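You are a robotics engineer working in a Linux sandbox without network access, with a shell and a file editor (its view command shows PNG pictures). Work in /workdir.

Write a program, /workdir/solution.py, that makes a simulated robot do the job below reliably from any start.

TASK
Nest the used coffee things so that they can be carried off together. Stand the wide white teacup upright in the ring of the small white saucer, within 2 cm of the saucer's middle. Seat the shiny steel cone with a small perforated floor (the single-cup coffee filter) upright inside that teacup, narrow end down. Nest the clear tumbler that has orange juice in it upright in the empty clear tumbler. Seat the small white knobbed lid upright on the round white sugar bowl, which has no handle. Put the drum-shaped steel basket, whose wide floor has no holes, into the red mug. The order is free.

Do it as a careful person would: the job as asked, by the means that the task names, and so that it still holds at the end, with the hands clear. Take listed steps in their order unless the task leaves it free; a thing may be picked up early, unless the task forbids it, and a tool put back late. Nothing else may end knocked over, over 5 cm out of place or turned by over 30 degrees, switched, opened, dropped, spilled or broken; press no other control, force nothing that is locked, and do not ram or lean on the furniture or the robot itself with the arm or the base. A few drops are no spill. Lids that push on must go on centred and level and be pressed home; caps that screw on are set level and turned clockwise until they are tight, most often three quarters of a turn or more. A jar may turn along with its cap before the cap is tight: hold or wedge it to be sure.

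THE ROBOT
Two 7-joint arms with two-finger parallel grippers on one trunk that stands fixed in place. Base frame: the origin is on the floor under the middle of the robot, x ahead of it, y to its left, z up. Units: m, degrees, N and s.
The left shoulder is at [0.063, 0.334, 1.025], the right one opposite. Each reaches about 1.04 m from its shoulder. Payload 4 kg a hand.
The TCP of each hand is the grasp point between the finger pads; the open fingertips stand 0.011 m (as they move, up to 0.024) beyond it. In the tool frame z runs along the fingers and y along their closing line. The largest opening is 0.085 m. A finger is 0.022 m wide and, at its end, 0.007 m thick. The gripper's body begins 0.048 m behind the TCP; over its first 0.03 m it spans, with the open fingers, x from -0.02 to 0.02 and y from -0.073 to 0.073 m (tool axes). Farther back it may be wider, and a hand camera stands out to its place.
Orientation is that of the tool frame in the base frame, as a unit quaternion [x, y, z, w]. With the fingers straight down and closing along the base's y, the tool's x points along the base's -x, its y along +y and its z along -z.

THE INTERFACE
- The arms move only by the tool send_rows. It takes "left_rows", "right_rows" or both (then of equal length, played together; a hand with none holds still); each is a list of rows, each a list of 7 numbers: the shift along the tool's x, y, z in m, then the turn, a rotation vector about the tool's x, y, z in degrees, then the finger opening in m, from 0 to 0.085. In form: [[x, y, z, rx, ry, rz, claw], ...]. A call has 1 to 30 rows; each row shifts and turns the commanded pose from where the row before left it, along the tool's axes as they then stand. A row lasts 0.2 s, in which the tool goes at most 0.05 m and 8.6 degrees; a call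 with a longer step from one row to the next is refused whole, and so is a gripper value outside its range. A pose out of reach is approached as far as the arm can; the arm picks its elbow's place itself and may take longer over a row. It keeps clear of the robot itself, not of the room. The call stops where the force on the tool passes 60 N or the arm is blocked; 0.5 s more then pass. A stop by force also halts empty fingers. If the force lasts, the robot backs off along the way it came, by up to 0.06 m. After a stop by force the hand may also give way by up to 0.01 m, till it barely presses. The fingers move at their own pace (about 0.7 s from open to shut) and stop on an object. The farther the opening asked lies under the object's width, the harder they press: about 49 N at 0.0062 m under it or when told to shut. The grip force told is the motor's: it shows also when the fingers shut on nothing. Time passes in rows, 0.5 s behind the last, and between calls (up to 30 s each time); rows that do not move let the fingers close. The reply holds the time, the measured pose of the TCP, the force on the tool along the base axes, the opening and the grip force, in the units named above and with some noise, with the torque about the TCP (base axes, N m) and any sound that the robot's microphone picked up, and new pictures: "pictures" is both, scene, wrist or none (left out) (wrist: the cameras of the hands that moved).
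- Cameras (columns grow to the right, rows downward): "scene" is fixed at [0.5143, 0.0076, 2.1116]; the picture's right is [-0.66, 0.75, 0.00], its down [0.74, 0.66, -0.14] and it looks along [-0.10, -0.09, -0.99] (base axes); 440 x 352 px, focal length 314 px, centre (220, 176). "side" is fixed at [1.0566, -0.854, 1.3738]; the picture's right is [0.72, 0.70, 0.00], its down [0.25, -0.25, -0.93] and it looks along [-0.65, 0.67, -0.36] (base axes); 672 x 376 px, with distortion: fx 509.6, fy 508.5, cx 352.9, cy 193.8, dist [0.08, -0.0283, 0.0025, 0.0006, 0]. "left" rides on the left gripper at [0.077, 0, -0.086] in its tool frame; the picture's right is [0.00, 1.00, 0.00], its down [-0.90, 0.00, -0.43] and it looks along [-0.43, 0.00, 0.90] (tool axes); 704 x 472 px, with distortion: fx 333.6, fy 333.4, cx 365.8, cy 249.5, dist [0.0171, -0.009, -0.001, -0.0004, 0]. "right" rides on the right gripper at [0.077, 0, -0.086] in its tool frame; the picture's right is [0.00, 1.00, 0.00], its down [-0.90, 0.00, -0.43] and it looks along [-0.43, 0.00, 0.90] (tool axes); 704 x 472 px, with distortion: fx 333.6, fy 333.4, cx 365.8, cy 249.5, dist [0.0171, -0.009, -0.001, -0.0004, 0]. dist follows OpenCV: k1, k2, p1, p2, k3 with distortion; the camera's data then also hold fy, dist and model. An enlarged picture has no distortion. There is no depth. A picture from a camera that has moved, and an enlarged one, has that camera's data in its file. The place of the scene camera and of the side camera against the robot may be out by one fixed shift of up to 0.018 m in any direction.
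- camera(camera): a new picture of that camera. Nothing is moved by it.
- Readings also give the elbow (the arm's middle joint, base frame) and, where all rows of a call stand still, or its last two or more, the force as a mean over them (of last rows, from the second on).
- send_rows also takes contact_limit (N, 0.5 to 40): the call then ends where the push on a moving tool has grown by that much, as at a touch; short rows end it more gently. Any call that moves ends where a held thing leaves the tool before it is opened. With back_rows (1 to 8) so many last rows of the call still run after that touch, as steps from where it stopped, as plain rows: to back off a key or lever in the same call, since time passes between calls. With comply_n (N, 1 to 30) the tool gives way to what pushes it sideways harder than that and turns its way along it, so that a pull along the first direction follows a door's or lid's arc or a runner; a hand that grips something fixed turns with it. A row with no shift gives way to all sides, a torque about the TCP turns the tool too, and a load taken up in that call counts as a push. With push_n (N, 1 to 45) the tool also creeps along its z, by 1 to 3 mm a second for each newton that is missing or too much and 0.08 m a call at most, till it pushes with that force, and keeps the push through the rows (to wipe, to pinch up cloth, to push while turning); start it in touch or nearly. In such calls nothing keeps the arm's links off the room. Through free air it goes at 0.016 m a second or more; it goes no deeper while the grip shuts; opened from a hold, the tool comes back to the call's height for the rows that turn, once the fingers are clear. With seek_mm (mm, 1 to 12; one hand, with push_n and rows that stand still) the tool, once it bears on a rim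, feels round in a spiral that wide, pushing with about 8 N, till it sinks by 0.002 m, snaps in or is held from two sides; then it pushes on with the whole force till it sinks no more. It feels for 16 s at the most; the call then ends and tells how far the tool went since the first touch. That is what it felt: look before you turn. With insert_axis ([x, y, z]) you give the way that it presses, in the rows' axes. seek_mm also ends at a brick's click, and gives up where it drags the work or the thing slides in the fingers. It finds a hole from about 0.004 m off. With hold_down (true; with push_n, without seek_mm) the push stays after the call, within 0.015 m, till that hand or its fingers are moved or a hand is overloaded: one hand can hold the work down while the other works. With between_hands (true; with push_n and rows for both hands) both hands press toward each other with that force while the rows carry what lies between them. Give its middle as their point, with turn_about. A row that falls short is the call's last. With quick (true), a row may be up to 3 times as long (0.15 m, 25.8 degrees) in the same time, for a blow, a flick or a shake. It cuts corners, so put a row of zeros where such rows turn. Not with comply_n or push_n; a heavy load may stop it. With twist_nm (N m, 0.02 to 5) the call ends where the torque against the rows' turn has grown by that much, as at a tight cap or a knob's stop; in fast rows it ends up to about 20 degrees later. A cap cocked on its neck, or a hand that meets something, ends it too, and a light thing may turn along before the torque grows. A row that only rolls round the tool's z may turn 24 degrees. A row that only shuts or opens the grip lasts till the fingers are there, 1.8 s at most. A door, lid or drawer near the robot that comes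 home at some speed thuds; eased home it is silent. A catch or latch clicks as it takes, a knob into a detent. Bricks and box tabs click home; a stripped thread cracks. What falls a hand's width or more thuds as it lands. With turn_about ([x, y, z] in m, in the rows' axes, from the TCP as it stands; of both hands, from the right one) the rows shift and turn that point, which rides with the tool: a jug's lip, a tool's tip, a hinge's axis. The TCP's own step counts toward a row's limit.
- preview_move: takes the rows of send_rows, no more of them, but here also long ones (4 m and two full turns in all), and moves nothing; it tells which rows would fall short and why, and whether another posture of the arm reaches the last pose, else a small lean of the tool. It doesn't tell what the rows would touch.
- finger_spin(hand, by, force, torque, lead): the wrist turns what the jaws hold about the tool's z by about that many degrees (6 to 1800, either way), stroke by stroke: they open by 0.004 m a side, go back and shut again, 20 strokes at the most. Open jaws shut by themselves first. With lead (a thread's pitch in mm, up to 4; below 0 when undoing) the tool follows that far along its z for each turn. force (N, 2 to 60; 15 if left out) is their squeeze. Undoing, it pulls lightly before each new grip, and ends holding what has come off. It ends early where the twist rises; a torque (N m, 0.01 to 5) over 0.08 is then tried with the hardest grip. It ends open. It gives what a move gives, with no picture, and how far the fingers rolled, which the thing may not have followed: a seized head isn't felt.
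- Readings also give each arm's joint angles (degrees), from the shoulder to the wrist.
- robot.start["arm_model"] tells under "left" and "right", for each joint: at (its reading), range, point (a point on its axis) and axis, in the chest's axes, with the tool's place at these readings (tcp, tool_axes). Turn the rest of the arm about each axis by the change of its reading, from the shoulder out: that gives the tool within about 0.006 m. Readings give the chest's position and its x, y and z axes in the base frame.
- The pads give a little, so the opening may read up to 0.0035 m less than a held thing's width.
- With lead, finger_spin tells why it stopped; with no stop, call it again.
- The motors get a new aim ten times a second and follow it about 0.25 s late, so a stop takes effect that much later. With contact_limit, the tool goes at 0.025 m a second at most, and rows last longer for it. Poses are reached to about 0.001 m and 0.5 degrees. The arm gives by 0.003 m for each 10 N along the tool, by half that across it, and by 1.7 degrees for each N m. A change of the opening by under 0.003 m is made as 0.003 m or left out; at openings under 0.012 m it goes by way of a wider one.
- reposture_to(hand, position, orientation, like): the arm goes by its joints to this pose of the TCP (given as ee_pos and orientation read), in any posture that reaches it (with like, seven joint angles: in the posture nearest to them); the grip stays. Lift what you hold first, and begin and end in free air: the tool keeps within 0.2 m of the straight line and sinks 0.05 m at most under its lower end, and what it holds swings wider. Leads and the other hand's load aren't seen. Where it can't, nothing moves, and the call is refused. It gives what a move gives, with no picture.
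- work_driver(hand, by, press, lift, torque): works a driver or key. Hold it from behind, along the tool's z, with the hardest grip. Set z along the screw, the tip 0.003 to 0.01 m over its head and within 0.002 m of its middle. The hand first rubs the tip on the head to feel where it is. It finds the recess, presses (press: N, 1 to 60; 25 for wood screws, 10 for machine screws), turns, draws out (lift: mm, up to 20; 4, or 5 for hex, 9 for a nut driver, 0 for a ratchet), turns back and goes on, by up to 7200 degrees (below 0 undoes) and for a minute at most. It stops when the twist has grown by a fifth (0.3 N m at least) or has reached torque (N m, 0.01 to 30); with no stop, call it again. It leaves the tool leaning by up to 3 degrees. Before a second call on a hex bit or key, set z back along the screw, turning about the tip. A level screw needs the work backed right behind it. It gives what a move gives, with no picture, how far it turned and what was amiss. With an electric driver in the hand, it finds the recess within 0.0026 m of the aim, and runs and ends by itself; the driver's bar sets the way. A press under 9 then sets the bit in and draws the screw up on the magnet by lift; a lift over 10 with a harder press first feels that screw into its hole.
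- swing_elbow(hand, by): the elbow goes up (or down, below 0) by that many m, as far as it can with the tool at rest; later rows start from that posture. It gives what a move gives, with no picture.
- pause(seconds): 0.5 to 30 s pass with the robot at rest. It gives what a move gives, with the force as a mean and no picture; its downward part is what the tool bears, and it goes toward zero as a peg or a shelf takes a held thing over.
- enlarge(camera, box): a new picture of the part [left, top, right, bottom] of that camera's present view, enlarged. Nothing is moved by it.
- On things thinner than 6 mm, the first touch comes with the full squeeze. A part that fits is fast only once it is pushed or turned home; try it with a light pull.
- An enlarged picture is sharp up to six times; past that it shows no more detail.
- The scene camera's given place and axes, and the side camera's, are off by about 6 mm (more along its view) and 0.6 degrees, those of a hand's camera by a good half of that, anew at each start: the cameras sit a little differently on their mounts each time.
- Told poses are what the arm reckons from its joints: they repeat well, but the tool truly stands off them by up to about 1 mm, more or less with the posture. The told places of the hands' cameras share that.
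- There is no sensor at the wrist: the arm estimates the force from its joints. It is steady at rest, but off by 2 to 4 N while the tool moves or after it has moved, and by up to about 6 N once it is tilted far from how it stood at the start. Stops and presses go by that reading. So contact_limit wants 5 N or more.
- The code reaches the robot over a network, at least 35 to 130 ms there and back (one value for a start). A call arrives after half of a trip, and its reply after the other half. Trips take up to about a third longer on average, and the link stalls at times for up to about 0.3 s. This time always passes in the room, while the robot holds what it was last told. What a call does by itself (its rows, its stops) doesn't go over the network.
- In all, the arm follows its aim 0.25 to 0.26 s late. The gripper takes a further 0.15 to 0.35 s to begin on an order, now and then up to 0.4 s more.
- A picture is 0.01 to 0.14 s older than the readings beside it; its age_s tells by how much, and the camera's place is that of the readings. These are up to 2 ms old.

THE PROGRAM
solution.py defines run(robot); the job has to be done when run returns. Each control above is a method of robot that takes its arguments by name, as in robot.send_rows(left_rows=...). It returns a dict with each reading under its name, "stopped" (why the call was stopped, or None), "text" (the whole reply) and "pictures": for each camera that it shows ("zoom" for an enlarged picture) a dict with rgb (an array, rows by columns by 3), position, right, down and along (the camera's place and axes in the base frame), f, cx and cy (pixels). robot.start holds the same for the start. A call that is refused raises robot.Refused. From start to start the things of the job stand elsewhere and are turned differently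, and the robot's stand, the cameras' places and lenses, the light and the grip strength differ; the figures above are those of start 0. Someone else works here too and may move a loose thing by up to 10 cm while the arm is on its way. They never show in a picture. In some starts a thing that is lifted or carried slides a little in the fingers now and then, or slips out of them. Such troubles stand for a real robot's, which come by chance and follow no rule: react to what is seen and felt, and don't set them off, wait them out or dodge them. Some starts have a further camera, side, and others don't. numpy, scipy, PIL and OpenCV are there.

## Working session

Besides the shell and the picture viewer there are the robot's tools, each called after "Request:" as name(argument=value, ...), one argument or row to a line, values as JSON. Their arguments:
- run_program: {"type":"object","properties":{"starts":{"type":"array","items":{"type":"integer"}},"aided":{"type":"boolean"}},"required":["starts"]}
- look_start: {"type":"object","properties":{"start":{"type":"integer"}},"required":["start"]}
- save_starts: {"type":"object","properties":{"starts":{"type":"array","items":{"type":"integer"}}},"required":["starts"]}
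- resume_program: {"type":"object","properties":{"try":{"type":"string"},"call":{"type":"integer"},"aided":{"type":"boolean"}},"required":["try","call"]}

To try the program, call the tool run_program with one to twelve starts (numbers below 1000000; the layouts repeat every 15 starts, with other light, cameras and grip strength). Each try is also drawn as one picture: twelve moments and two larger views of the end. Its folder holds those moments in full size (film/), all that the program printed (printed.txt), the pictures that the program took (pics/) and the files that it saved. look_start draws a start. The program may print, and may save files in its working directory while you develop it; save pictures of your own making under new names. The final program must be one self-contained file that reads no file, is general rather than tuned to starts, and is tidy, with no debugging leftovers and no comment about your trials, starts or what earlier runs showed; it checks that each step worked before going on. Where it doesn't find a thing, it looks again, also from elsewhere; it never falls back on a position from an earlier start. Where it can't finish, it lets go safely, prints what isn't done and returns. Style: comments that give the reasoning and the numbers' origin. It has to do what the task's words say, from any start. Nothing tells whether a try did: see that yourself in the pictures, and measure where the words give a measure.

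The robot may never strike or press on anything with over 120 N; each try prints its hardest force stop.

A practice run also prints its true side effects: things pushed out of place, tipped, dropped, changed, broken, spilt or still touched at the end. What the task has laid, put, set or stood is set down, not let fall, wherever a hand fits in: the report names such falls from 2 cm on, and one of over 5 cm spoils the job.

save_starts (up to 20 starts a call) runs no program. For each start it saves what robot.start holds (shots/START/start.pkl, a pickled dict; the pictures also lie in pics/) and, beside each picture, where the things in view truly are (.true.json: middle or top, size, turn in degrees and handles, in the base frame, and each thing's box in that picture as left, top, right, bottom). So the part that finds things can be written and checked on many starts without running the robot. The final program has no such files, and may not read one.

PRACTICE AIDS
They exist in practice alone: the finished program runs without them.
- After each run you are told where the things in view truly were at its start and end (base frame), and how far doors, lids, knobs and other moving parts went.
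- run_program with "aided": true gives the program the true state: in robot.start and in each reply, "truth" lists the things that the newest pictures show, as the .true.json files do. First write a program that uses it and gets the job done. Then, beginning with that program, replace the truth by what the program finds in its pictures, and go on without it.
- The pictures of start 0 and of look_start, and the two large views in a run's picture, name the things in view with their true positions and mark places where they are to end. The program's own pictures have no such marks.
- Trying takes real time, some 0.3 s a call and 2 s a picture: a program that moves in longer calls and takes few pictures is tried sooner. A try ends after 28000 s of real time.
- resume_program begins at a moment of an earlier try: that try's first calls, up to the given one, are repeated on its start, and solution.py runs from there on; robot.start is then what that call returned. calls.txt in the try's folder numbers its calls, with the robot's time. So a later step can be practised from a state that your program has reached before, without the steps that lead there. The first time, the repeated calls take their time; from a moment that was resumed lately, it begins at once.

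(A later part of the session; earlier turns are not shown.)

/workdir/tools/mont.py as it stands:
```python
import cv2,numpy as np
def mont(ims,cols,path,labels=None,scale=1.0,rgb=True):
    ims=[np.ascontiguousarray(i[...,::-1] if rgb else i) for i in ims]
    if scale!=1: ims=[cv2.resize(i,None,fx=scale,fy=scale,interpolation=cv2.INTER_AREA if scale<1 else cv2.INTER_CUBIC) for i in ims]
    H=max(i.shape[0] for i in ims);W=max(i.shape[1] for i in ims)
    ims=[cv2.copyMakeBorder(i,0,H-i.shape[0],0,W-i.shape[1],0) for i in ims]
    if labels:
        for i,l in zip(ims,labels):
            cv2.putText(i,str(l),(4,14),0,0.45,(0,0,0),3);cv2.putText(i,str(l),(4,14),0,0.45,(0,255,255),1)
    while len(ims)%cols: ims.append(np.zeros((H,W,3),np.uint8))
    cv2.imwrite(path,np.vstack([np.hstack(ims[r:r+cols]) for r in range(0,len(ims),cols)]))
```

View /workdir/view/a.png

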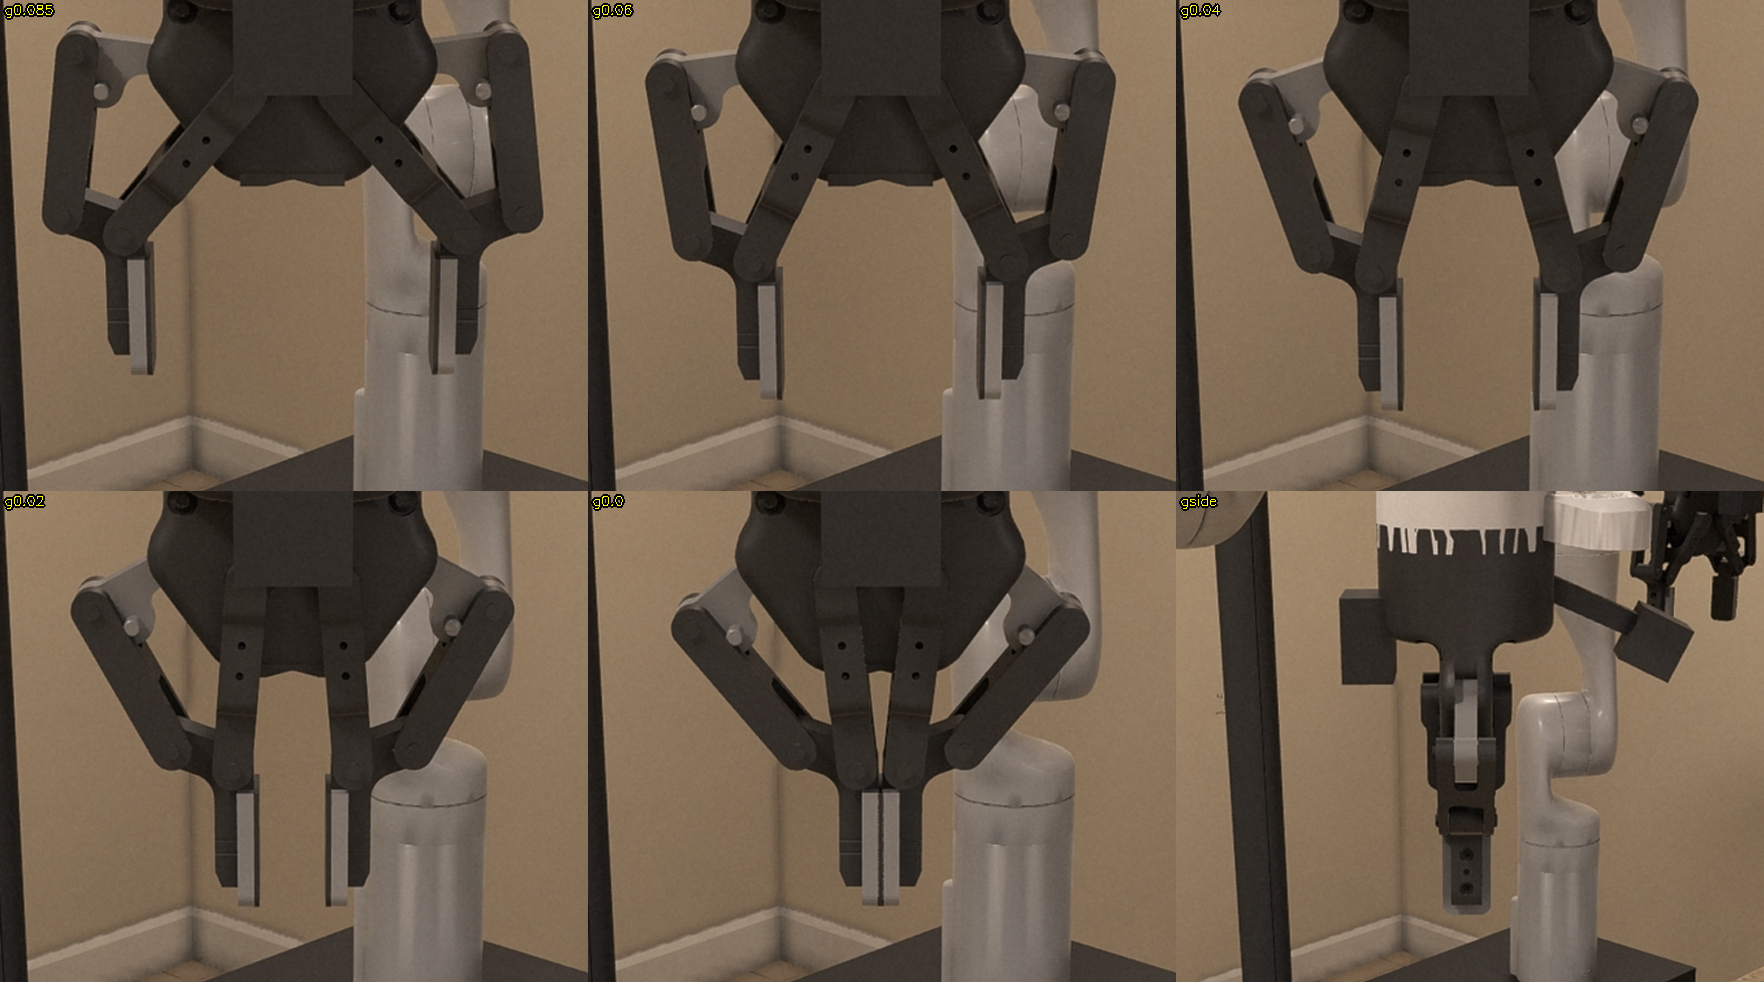

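View /workdir/view/b.png

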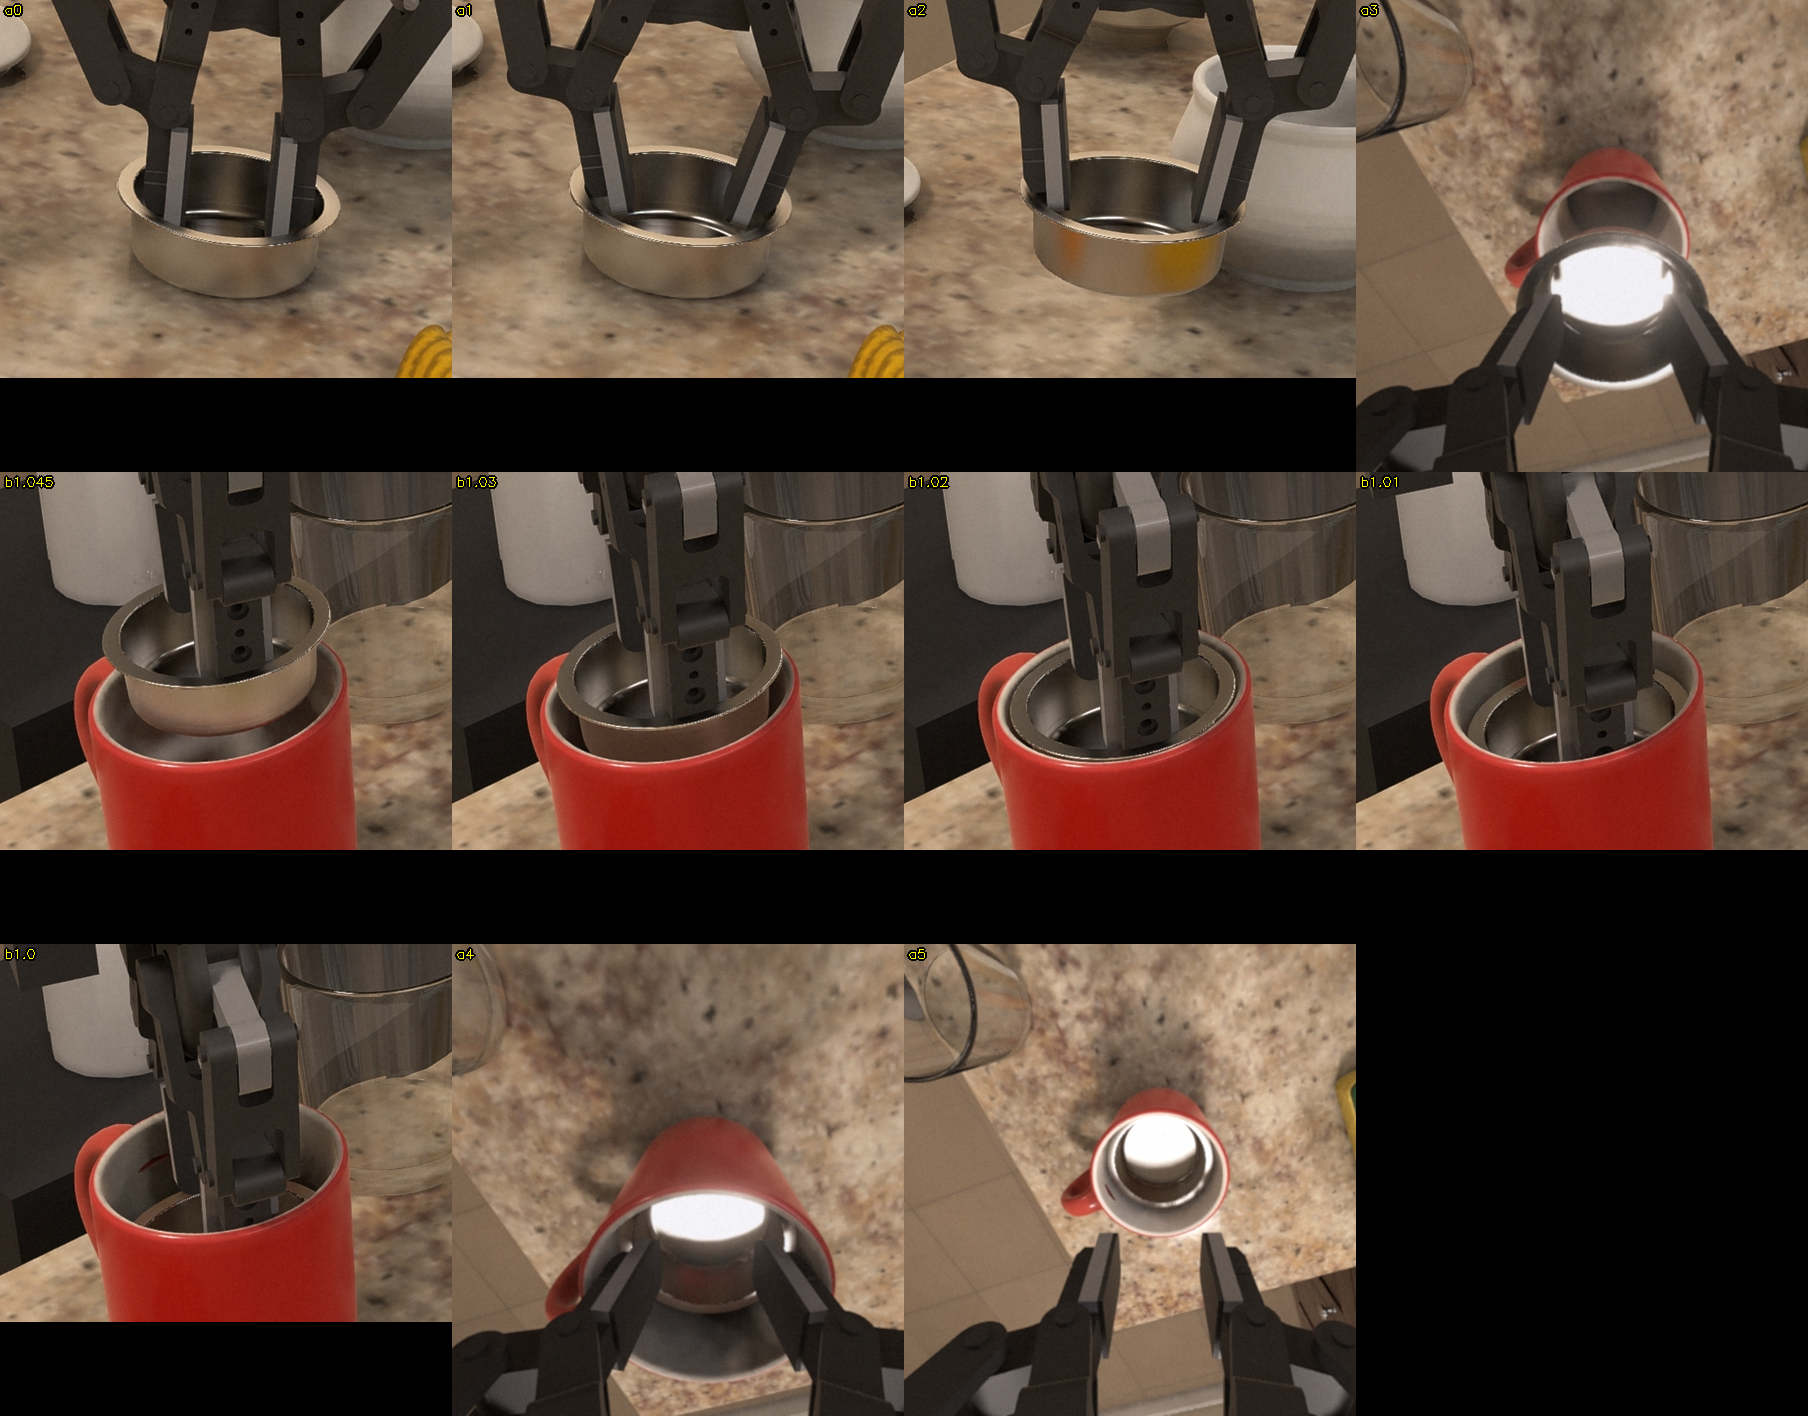

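```bash
cd /workdir; cat > tools/mot.py <<'EOF'
import numpy as np, cv2, pickle, os, json, time
from scipy.spatial.transform import Rotation as Rot
CAM_POS=np.array([0.077,0,-0.086])
SHOULDER={'left':np.array([0.063,0.334,1.025]),'right':np.array([0.063,-0.334,1.025])}
UPPER,FORE,WRIST=0.4208,0.3143,0.3095
FLIP=np.diag([-1.,1,-1])
def frame(yaw,pitch=0.,roll=0.):
    return Rot.from_euler('z',yaw,degrees=True).as_matrix()@FLIP@Rot.from_euler('YX',[pitch,roll],degrees=True).as_matrix()
def angles(R):
    y,p,r=Rot.from_matrix(R@FLIP).as_euler('ZYX',degrees=True)
    return np.array([y,p,-r])
def posture(side,p,R):
    S=SHOULDER[side]; W=p-WRIST*R[:,2]; d=W-S; L=np.linalg.norm(d)
    Lc=min(L,UPPER+FORE-1e-4)
    e=np.arcsin(d[2]/L)-np.arccos((FORE**2+Lc**2-UPPER**2)/(2*FORE*Lc))
    az=np.arctan2(d[1],d[0])
    f=np.array([np.cos(az)*np.cos(e),np.sin(az)*np.cos(e),np.sin(e)])
    ft=R.T@f
    return L,np.degrees(np.arccos(ft[2])),np.degrees(np.arctan2(ft[1],ft[0]))
class Arm:
    def __init__(s,robot,name,st):
        s.r=robot;s.n=name;s.st=st;s.claw=min(0.085,st['last'][name+'_finger_gap'])
    @property
    def p(s): return np.array(s.st['last'][s.n+'_ee_pos'],float)
    @property
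    def R(s): return Rot.from_quat(s.st['last'][s.n+'_orientation']).as_matrix()
    def get(s,k): return s.st['last'][s.n+'_'+k]
    def unwrap(s,p,a):
        d=p-SHOULDER[s.n]; az=np.degrees(np.arctan2(d[1],d[0]))
        return np.array([az+(a[0]-az)%360,a[1],a[2]])
    def rows(s,p,a,claw,step,ang):
        p0=s.p;R0=s.R;a0=s.unwrap(p0,angles(R0));a=s.unwrap(p,a)
        n=int(max(1,np.ceil(np.linalg.norm(p-p0)/step),np.ceil(np.linalg.norm(a-a0)*1.05/ang)))
        out=[]
        for k in range(1,n+1):
            R1=frame(*(a0+(a-a0)*k/n))
            out.append([*map(float,R0.T@((p-p0)/n)),*map(float,Rot.from_matrix(R0.T@R1).as_rotvec(degrees=True)),float(claw)])
            R0=R1
        return out
    def send(s,rows,**kw):
        for i in range(0,len(rows),30):
            s.st['last']=r=s.r.send_rows(**{s.n+'_rows':rows[i:i+30]},**kw)
            if r['stopped']: break
        return r
    def move(s,p,a=None,claw=None,step=0.045,ang=8.0,**kw):
        if claw is not None: s.claw=claw
        if a is not None: s.a=np.array(a,float)
        p=np.array(p,float)
        r=s.send(s.rows(p,s.a,s.claw,step,ang),**kw)
        R=frame(*s.a)
        e=np.linalg.norm(s.p-p); an=np.degrees(Rot.from_matrix(s.R.T@R).magnitude())
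        print(f"{s.n} move {np.round(p,4)} {np.round(s.a)} err {e*1000:.1f}mm {an:.2f}deg stop={(r['stopped'] or '')[:50]} t={r['t']} F={s.get('contact_force')} gap={s.get('finger_gap')} gf={s.get('gripper_force')} q={s.get('joint angles')} model={np.round(posture(s.n,p,R),2)}")
        return r
    def grip(s,claw,n=1):
        s.claw=claw
        r=s.send([[0,0,0,0,0,0,claw]]*n)
        print(f"{s.n} grip {claw} -> {s.get('finger_gap')} gf={s.get('gripper_force')} F={s.get('contact_force')} stopped={r['stopped']}")
        return r
    def snap(s):
        r=s.r.camera(camera=s.n)
        if s.n+'_ee_pos' in r: s.st['last']=r
        pic=r['pictures'][s.n]; pic['tcp']=s.p; pic['R']=s.R; pic['gap']=s.get('finger_gap'); pic['truth']=r.get('truth'); pic['hand']=s.n
        return pic
def project(pic,P,dist=True):
    P=np.asarray(P,float)-pic['position']
    x=P@pic['right'];y=P@pic['down'];z=P@pic['along']
    x=x/z;y=y/z
    if dist and 'dist' in pic:
        k1,k2,p1,p2,k3=pic['dist'];r2=x*x+y*y;k=1+k1*r2+k2*r2*r2+k3*r2**3
        x,y=x*k+2*p1*x*y+p2*(r2+2*x*x),y*k+p1*(r2+2*y*y)+2*p2*x*y
    return np.stack([pic['f']*x+pic['cx'],pic.get('fy',pic['f'])*y+pic['cy']],-1)
def zoom_at(robot,cam,pic,P,half):
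    u=project(pic,P); z=(np.asarray(P)-pic['position'])@pic['along']
    h=pic['f']*half/z; H,W=pic['rgb'].shape[:2]
    box=[int(max(0,u[0]-h)),int(max(0,u[1]-h)),int(min(W,u[0]+h)),int(min(H,u[1]+h))]
    r=robot.enlarge(camera=cam,box=box)
    z=r['pictures']['zoom']; z['truth']=r.get('truth'); z['hand']=cam
    return z
def save(name,obj):
    pickle.dump(obj,open(name+'.pkl','wb'))
def things(reply):
    T={}
    for t in reply['truth']:
        if 'centre' not in t: continue
        n=t['name']
        while n in T: n+='2'
        T[n]=t
    return T
EOF
cat > tools/ex3.py <<'EOF'
def run(robot):
    st={'last':robot.start}
    out={'truth':robot.start['truth'],'start':{k:v for k,v in robot.start['pictures'].items() if k in('left','right')}}
    for n,s in (('left',1),('right',-1)):
        A=Arm(robot,n,st); out[n]=[]
        for p,a in (((0.40,0.30,1.13),(25,-10,0)),((0.50,0.22,1.13),(90,0,0)),((0.50,0.42,1.13),(270,0,0)),((0.50,0.10,1.17),(180,25,0)),((0.50,0.34,1.17),(180,25,0)),((0.50,0.58,1.17),(180,25,0))):
            A.move([p[0],s*p[1],p[2]],[s*a[0],a[1],a[2]])
            out[n].append(A.snap())
        A.move([0.36,s*0.45,1.17],[180,25,0])
    print(robot.preview_move(left_rows=[[0,0,0.1,0,0,0,0.085],[0.5,0,0.0,0,0,0,0.085]]))
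    save('ex3',out)
EOF
python3 -c "
import sys;sys.path.insert(0,'tools')
from mot import *
print(frame(180,25),angles(frame(170,25,7)))
print(posture('left',np.array([0.3311, 0.1786, 1.1963]),frame(0)),posture('right',np.array([0.643,-0.087,1.08]),frame(-60)))
for p,a in (((0.40,0.30,1.13),(25,-10,0)),((0.50,0.22,1.13),(90,0,0)),((0.50,0.42,1.13),(270,0,0)),((0.50,0.10,1.17),(180,25,0)),((0.50,0.34,1.17),(180,25,0)),((0.50,0.58,1.17),(180,25,0))): print(posture('left',np.array(p),frame(*a)))
"
cat tools/mot.py tools/ex3.py > solution.py
```

```text
[[ 9.06307787e-01 -1.22464680e-16  4.22618262e-01]
 [-1.10990693e-16 -1.00000000e+00 -5.17558102e-17]
 [ 4.22618262e-01  0.00000000e+00 -9.06307787e-01]] [170.  25.   7.]
(np.float64(0.5720099736892705), np.float64(101.00574558275609), np.float64(-149.90194101060058)) (np.float64(0.7281958871073086), np.float64(110.93528397411313), np.float64(96.93268473563292))
(np.float64(0.5042446453574964), np.float64(80.03119266549861), np.float64(-143.2509129879136))
(np.float64(0.6130050978580847), np.float64(93.08143575603947), np.float64(-75.37912601136836))
(np.float64(0.6084202905886685), np.float64(92.69004231183233), np.float64(78.86667218755206))
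(np.float64(0.5740787383014895), np.float64(72.2713998955017), np.float64(39.575832458663264))
(np.float64(0.5242579496486724), np.float64(65.87621287774402), np.float64(-1.2298659969040533))
(np.float64(0.5790737412193977), np.float64(72.88795913242492), np.float64(-40.90681170532093))
```

Request:
run_program(
  starts=[0],
  aided=true,
)

```text
start 0: the program ran to its end; ended at 43 s after 27 calls; force stops 0; side effects: none; picture: runs/004_start0/film.png
truly, at the start (base frame, m): teacup middle [0.485, 0.399, 0.941], turned -90.0 degrees; saucer middle [0.645, 0.253, 0.92], turned -50.0 degrees; single filter basket middle [0.48, 0.199, 0.923], turned -100.0 degrees; teacup top [0.485, 0.411, 0.917], turned -90.0 degrees; sugar bowl lid middle [0.481, -0.026, 0.928], turned 36.0 degrees; sugar bowl middle [0.634, 0.049, 0.942], turned 65.0 degrees; tumbler middle [0.555, -0.194, 0.956], turned 64.0 degrees; tumbler middle [0.481, -0.442, 0.956], turned -146.0 degrees; blind filter basket middle [0.643, -0.087, 0.922], turned -84.0 degrees; mug middle [0.55, -0.573, 0.957], turned -174.0 degrees
truly, at the end (base frame, m): teacup middle [0.485, 0.399, 0.941], turned -90.0 degrees; saucer middle [0.645, 0.253, 0.92], turned -50.0 degrees; single filter basket middle [0.48, 0.199, 0.923], turned -100.0 degrees; teacup top [0.485, 0.411, 0.917], turned -90.0 degrees; sugar bowl lid middle [0.481, -0.026, 0.928], turned 36.0 degrees; sugar bowl middle [0.634, 0.049, 0.942], turned 65.0 degrees; tumbler middle [0.555, -0.194, 0.956], turned 64.0 degrees; tumbler middle [0.481, -0.442, 0.956], turned -146.0 degrees; blind filter basket middle [0.643, -0.087, 0.922], turned -84.0 degrees; mug middle [0.55, -0.573, 0.957], turned -174.0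 degrees
truly, parts that move: top drawer slides from 0 (shut) to 475 (open) mm: 0 at the start, 0 to 0 on the way, 0 at the end
, 30.2, 79.3, 8.2, 70.9, -32.5] model=[  0.57  72.27 -39.58]
right move [ 0.5  -0.34  1.17] [-180.   25.    0.] err 0.9mm 0.21deg stop= t=39.1 F=[-0.3, 1.1, -0.9] gap=0.0853 gf=0.0 q=[41.7, -2.5, 41.8, 91.1, 1.7, 65.6, 0.1] model=[ 0.52 65.88  1.23]
right move [ 0.5  -0.58  1.17] [-180.   25.    0.] err 0.7mm 0.23deg stop= t=41.2 F=[0.0, 0.8, 0.2] gap=0.0853 gf=0.0 q=[4.2, 16.0, 60.5, 77.6, -34.4, 79.8, 55.4] model=[ 0.58 72.89 40.91]
right move [ 0.36 -0.45  1.17] [180.  25.   0.] err 0.9mm 0.32deg stop= t=43.0 F=[1.0, -0.6, 0.1] gap=0.0853 gf=0.1 q=[17.5, -20.8, 32.3, 102.3, 4.8, 70.8, 14.8] model=[ 0.47 73.18 36.64]
{'stopped': None, 'text': 'left hand would fall short: row 2 (row 2: joint 4 at its end (1 is at the shoulder); short by 0.138 m and 0.0 degrees; no clear posture reaches the last pose from here)', 'left hand would fall short': 'row 2 (row 2: joint 4 at its end (1 is at the shoulder); short by 0.138 m and 0.0 degrees; no clear posture reaches the last pose from here)', 'truth': [{'name': 'teacup', 'centre': [0.485, 0.399, 0.941], 'size': [0.112, 0.086, 0.062], 'yaw': -90.0, 'tilt': 0, 'foot_top_z': [0.91, 0.972], 'handles': [[0.485, 0.346, 0.95]]}, {'name': 'saucer', 'centre': [0.645, 0.253, 0.92], 'size': [0.15, 0.148, 0.02], 'yaw': -50.0, 'tilt': 0, 'foot_top_z': [0.91, 0.93]}, {'name': 'single filter basket', 'centre': [0.48, 0.199, 0.923], 'size': [0.069, 0.069, 0.026], 'yaw': -100.0, 'tilt': 0, 'foot_top_z': [0.91, 0.936]}, {'name': 'teacup', 'top': [0.485, 0.411, 0.917], 'size': [0.035, 0.035], 'yaw': -90.0}, {'name': 'sugar bowl lid', 'centre': [0.481, -0.026, 0.928], 'size': [0.078, 0.078, 0.036], 'yaw': 36.0, 'tilt': 0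, 'foot_top_z': [0.91, 0.946], 'handles': [[0.481, -0.026, 0.942]]}, {'name': 'sugar bowl', 'centre': [0.634, 0.049, 0.942], 'size': [0.089, 0.089, 0.065], 'yaw': 65.0, 'tilt': 0, 'foot_top_z': [0.91, 0.975]}, {'name': 'tumbler', 'centre': [0.555, -0.194, 0.956], 'size': [0.08, 0.078, 0.092], 'yaw': 64.0, 'tilt': 0, 'foot_top_z': [0.91, 1.002]}, {'name': 'tumbler', 'centre': [0.481, -0.442, 0.956], 'size': [0.08, 0.078, 0.092], 'yaw': -146.0, 'tilt': 0, 'foot_top_z': [0.91, 1.002]}, {'name': 'blind filter basket', 'centre': [0.643, -0.087, 0.922], 'size': [0.069, 0.069, 0.023], 'yaw': -84.0, 'tilt': 0, 'foot_top_z': [0.91, 0.933]}, {'name': 'mug', 'centre': [0.55, -0.573, 0.957], 'size': [0.116, 0.078, 0.095], 'yaw': -174.0, 'tilt': 0, 'foot_top_z': [0.91, 1.005], 'handles': [[0.497, -0.578, 0.965]]}], 'pictures': {}}
```

```bash
cd /workdir; head -14 runs/004_start0/printed.txt | cut -c1-260; python3 -c "
import sys;sys.path.insert(0,'tools')
from mont import *
import pickle
d=pickle.load(open('runs/004_start0/ex3.pkl','rb'))
mont([p['rgb'] for p in d['left']+d['right']],3,'view/a.png',None,0.8)
"
```

```text
left move [0.4  0.3  1.13] [ 25. -10.   0.] err 0.9mm 0.31deg stop= t=1.6 F=[-0.6, -0.1, -1.2] gap=0.0853 gf=0.0 q=[23.6, -2.8, 12.9, 94.5, 6.5, 80.2, 143.4] model=[   0.5    80.03 -143.25]
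left move [0.5  0.22 1.13] [90.  0.  0.] err 1.4mm 0.20deg stop= t=4.2 F=[-0.2, 0.3, -0.3] gap=0.0853 gf=0.0 q=[24.9, 19.5, 16.9, 67.9, -5.5, 93.4, 81.0] model=[  0.61  93.08 -75.38]
left move [0.5  0.42 1.13] [270.   0.   0.] err 0.5mm 0.38deg stop= t=9.8 F=[-0.1, -1.6, 0.1] gap=0.0853 gf=0.1 q=[23.6, 24.3, 59.3, 70.0, -21.2, 96.4, -59.1] model=[ 0.61 92.69 78.87]
left move [0.5  0.1  1.17] [180.  25.   0.] err 1.0mm 0.39deg stop= t=13.2 F=[-0.3, -1.5, -1.9] gap=0.0853 gf=0.1 q=[66.4, 10.7, 37.6, 79.3, 6.7, 70.7, -31.5] model=[ 0.57 72.27 39.58]
left move [0.5  0.34 1.17] [180.  25.   0.] err 1.3mm 0.23deg stop= t=15.9 F=[-0.6, -0.7, -0.8] gap=0.0853 gf=0.1 q=[48.1, -2.6, 48.1, 90.9, 1.9, 66.0, -0.1] model=[ 0.52 65.88 -1.23]
left move [0.5  0.58 1.17] [180.  25.   0.] err 1.6mm 0.48deg stop= t=18.0 F=[0.2, -0.8, -1.0] gap=0.0853 gf=0.0 q=[6.9, 17.9, 66.4, 77.2, -37.3, 81.9, 57.6] model=[  0.58  72.89 -40.91]
left move [0.36 0.45 1.17] [180.  25.   0.] err 0.8mm 0.47deg stop= t=20.9 F=[0.0, -0.6, -1.2] gap=0.0853 gf=0.0 q=[23.3, -22.3, 34.7, 102.6, 8.0, 71.0, 11.2] model=[  0.47  73.18 -36.64]
right move [ 0.4  -0.3   1.13] [-25. -10.   0.] err 1.0mm 0.25deg stop= t=23.1 F=[-0.2, -0.2, 1.6] gap=0.0853 gf=0.1 q=[20.1, -2.7, 9.6, 94.5, 6.1, 80.0, 143.9] model=[  0.5   80.03 143.25]
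right move [ 0.5  -0.22  1.13] [-90.   0.   0.] err 0.9mm 0.28deg stop= t=26.4 F=[-0.1, -0.8, 1.4] gap=0.0853 gf=0.0 q=[22.4, 19.4, 13.3, 67.7, -4.2, 93.6, 80.0] model=[ 0.61 93.08 75.38]
right move [ 0.5  -0.42  1.13] [-270.    0.    0.] err 0.9mm 0.54deg stop= t=32.1 F=[-0.6, -0.2, 1.2] gap=0.0853 gf=0.1 q=[21.9, 23.3, 55.5, 70.0, -19.4, 95.8, -61.3] model=[  0.61  92.69 -78.87]
right move [ 0.5  -0.1   1.17] [-180.   25.    0.] err 2.0mm 0.40deg stop= t=36.3 F=[-0.5, -0.1, -0.1] gap=0.0853 gf=0.1 q=[60.5, 9.9, 30.2, 79.3, 8.2, 70.9, -32.5] model=[  0.57  72.27 -39.58]
right move [ 0.5  -0.34  1.17] [-180.   25.    0.] err 0.9mm 0.21deg stop= t=39.1 F=[-0.3, 1.1, -0.9] gap=0.0853 gf=0.0 q=[41.7, -2.5, 41.8, 91.1, 1.7, 65.6, 0.1] model=[ 0.52 65.88  1.23]
right move [ 0.5  -0.58  1.17] [-180.   25.    0.] err 0.7mm 0.23deg stop= t=41.2 F=[0.0, 0.8, 0.2] gap=0.0853 gf=0.0 q=[4.2, 16.0, 60.5, 77.6, -34.4, 79.8, 55.4] model=[ 0.58 72.89 40.91]
right move [ 0.36 -0.45  1.17] [180.  25.   0.] err 0.9mm 0.32deg stop= t=43.0 F=[1.0, -0.6, 0.1] gap=0.0853 gf=0.1 q=[17.5, -20.8, 32.3, 102.3, 4.8, 70.8, 14.8] model=[ 0.47 73.18 36.64]
```

View /workdir/view/a.png

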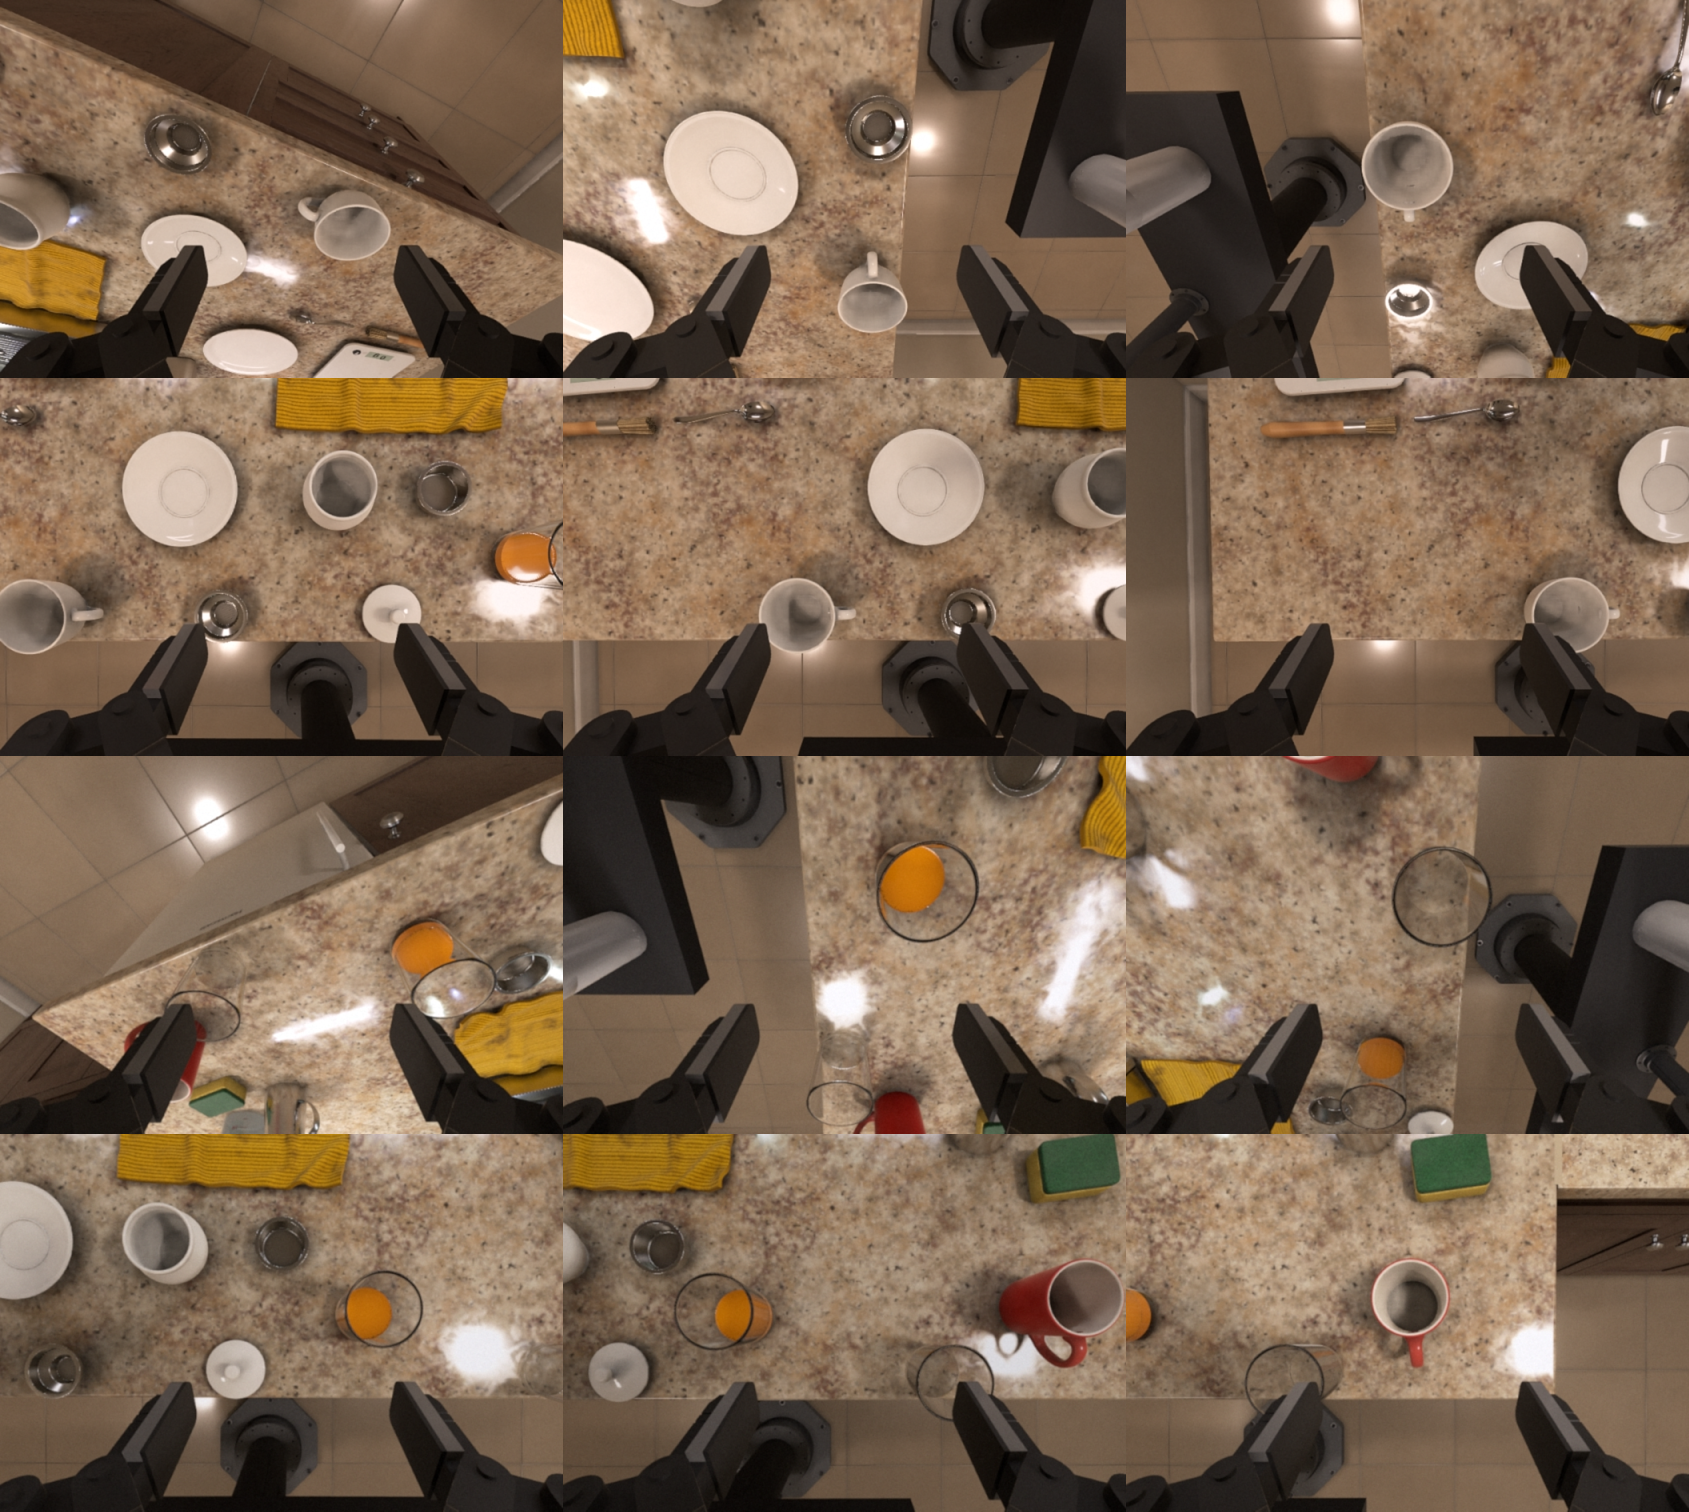

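```bash
cd /workdir; cat > tools/vis.py <<'EOF'
import numpy as np, cv2
from scipy.spatial.transform import Rotation as Rot
from scipy.optimize import least_squares
class View:
    def __init__(s,pic,fix=np.zeros(6)):
        s.rgb=pic['rgb']; s.pic=pic
        s.K=np.array([[pic['f'],0,pic['cx']],[0,pic.get('fy',pic['f']),pic['cy']],[0,0,1.]])
        s.dist=np.array(pic.get('dist',np.zeros(5)),float)
        s.R0=Rot.from_matrix(np.column_stack([pic['right'],pic['down'],pic['along']])).as_matrix()
        s.p0=np.array(pic['position'],float)
        s.mount(fix)
    def mount(s,fix):
        s.p=s.p0+s.R0@fix[:3]; s.R=s.R0@Rot.from_rotvec(fix[3:]).as_matrix()
    def project(s,P):
        c=(np.asarray(P,float)-s.p)@s.R
        z=np.maximum(c[...,2],1e-3); x=np.clip(c[...,0]/z,-1.6,1.6);y=np.clip(c[...,1]/z,-1.6,1.6)
        k1,k2,p1,p2,k3=s.dist;r2=x*x+y*y;k=1+r2*(k1+r2*(k2+r2*k3))
        x,y=x*k+2*p1*x*y+p2*(r2+2*x*x),y*k+p1*(r2+2*y*y)+2*p2*x*y
        return np.stack([s.K[0,0]*x+s.K[0,2],s.K[1,1]*y+s.K[1,2]],-1)
    def rays(s,uv):
        n=cv2.undistortPoints(np.asarray(uv,float).reshape(-1,1,2),s.K,s.dist).reshape(-1,2)
        return np.column_stack([n,np.ones(len(n))])
    def on_plane(s,rays,z):
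        d=rays@s.R.T
        return s.p+d*((z-s.p[2])/d[:,2])[:,None]
    def sample(s,img,P):
        uv=s.project(P).astype(np.float32)
        return cv2.remap(img,uv[...,0],uv[...,1],cv2.INTER_LINEAR,borderMode=cv2.BORDER_CONSTANT,borderValue=0)
def grid(x0,x1,y0,y1,z,res):
    X,Y=np.meshgrid(np.arange(x0,x1,res),np.arange(y0,y1,res),indexing='ij')
    return np.stack([X,Y,np.full_like(X,z)],-1)
def free_mask(shape):
    H,W=shape[:2]; m=np.ones((H,W),np.float32)
    cv2.fillPoly(m,[np.array([[0,472],[0,420],[60,405],[120,395],[205,330],[225,298],[265,298],[268,335],[225,420],[215,472]])],0)
    cv2.fillPoly(m,[np.array([[704,472],[704,412],[640,400],[610,390],[545,330],[525,298],[482,298],[482,335],[520,420],[530,472]])],0)
    return m
def speckle(view,G):
    g=np.log(view.rgb.astype(np.float32).mean(2)+8)
    t=view.sample(g,G); ok=view.sample(free_mask(g.shape),G)>0.99
    cosv=(view.p[2]-G[...,2])/np.linalg.norm(view.p-G,axis=-1)
    ok&=cosv>0.55
    hp=cv2.GaussianBlur(t,(0,0),1.0)-cv2.GaussianBlur(t,(0,0),4)
    return hp,cv2.erode(ok.astype(np.uint8),np.ones((13,13)))>0
def matches(views,z,box,res=0.001,half=18,reach=14):
    G=grid(*box,z,res); S=[speckle(v,G) for v in views]; out=[]
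    k=np.ones((2*half+1,)*2,np.uint8)
    inner=[cv2.erode(ok.astype(np.uint8),k)>0 for _,ok in S]
    m=half+reach
    for a in range(len(views)):
        for b in range(a+1,len(views)):
            both=inner[a]&inner[b]; A=[];B=[]
            for i in range(m,G.shape[0]-m,22):
                for j in range(m,G.shape[1]-m,22):
                    if not both[i,j]: continue
                    c=cv2.matchTemplate(S[b][0][i-m:i+m+1,j-m:j+m+1],S[a][0][i-half:i+half+1,j-half:j+half+1],cv2.TM_CCOEFF_NORMED)
                    u,w=np.unravel_index(c.argmax(),c.shape)
                    if c[u,w]<0.75 or min(u,w)==0 or max(u,w)==2*reach: continue
                    cu=2*c[u,w]-c[u-1,w]-c[u+1,w];cw=2*c[u,w]-c[u,w-1]-c[u,w+1]
                    if min(cu,cw)<0.06: continue
                    du=0.5*(c[u+1,w]-c[u-1,w])/cu;dw=0.5*(c[u,w+1]-c[u,w-1])/cw
                    A.append(G[i,j]);B.append(G[i,j]+[(u+du-reach)*res,(w+dw-reach)*res,0])
            if len(A)>=6: out.append((a,b,views[a].rays(views[a].project(A)),views[b].rays(views[b].project(B))))
    return out
def calibrate(views,z,box,pose_sigma=(0.0003,0.0005),verbose=False):
    x=np.zeros(7);x[6]=z;n=len(views)
    for it in range(2):
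        for v in views: v.mount(x[:6])
        M=matches(views,x[6],box)
        def res(q):
            e=q[7:].reshape(n,6)
            for v,d in zip(views,e): v.mount(q[:6]+d)
            r=[((views[a].on_plane(A,q[6])-views[b].on_plane(B,q[6]))[:,:2]/0.0003).ravel() for a,b,A,B in M]
            r=np.concatenate(r); r=np.sign(r)*np.sqrt(np.log1p(r*r))
            return np.concatenate([r,q[:3]/0.004,q[3:6]/0.007,(e[:,:3]/pose_sigma[0]).ravel(),(e[:,3:]/pose_sigma[1]).ravel()])
        s=least_squares(res,np.concatenate([x,np.zeros(6*n)]),x_scale=0.001)
        x=s.x[:7]
        if verbose:
            res(s.x)
            err=np.concatenate([np.linalg.norm(views[a].on_plane(A,x[6])-views[b].on_plane(B,x[6]),axis=1) for a,b,A,B in M])
            cov=np.linalg.inv(s.jac.T@s.jac)
            print([(a,b,len(A)) for a,b,A,B in M] if it==0 else '',np.round(x[:3]*1000,2),np.round(np.degrees(x[3:6]),3),round(x[6],4),'med err',np.median(err)*1000,'sd',np.round(np.sqrt(np.diag(cov))[:7]*1000,2))
            if it: print(np.round(s.x[7:].reshape(n,6)*1000,2))
    for v in views: v.mount(x[:6])
    return x[:6],x[6]
EOF
python3 -c "
import sys;sys.path.insert(0,'tools')
from vis import *
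import pickle,time
d=pickle.load(open('runs/004_start0/ex3.pkl','rb'))
F={}
for n,s in (('left',1),('right',-1)):
    V=[View(p) for p in d[n]]
    t=time.time()
    F[n]=calibrate(V,0.91,(0.35,0.85,-0.2,0.85) if s>0 else (0.35,0.85,-0.85,0.2),verbose=True);print(time.time()-t)
pickle.dump(F,open('view/cal0.pkl','wb'))
"
```

```text
[(0, 1, 76), (0, 2, 76), (0, 3, 93), (0, 4, 97), (0, 5, 56), (1, 2, 69), (1, 3, 118), (1, 4, 105), (1, 5, 58), (2, 3, 99), (2, 4, 141), (2, 5, 117), (3, 4, 146), (3, 5, 74), (4, 5, 205)] [-2.39 -0.28  0.48] [-0.336 -0.4    0.116] 0.9104 med err 0.08845321441650159 sd [0.16 0.28 0.78 0.23 0.29 0.64 0.75]
 [-2.35 -0.29  0.43] [-0.339 -0.405  0.119] 0.9104 med err 0.07558526269925482 sd [0.16 0.28 0.78 0.24 0.29 0.65 0.75]
[[ 0.01  0.18 -0.04  0.36 -0.01 -0.37]
 [ 0.01 -0.14  0.03  0.08  0.82 -0.26]
 [-0.06 -0.07 -0.04 -0.39 -0.13 -0.37]
 [-0.09  0.22 -0.13  0.29 -0.76  0.44]
 [ 0.07 -0.16  0.09  0.1  -0.41  0.05]
 [ 0.05 -0.02  0.1  -0.47  0.45  0.51]]
3.7961721420288086
[(0, 1, 60), (0, 2, 80), (0, 3, 57), (0, 4, 87), (0, 5, 74), (1, 2, 77), (1, 3, 99), (1, 4, 102), (1, 5, 80), (2, 3, 77), (2, 4, 138), (2, 5, 136), (3, 4, 139), (3, 5, 88), (4, 5, 193)] [-0.09  0.33  4.84] [0.112 0.114 0.043] 0.91 med err 0.08197635039129961 sd [0.16 0.28 0.78 0.24 0.29 0.65 0.75]
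 [-0.08  0.36  4.73] [0.113 0.112 0.047] 0.9101 med err 0.07551714103701314 sd [0.16 0.28 0.78 0.24 0.29 0.66 0.75]
[[-0.16 -0.12  0.24 -1.24  0.29 -0.37]
 [ 0.12  0.07 -0.12 -0.8   0.09  0.05]
 [ 0.09  0.05  0.15  0.25 -0.31 -0.21]
 [-0.    0.08 -0.35  0.39  0.12  0.61]
 [ 0.02 -0.09 -0.02  0.48  0.04  0.21]
 [-0.07  0.02  0.13  0.93 -0.22 -0.29]]
3.735154628753662
```

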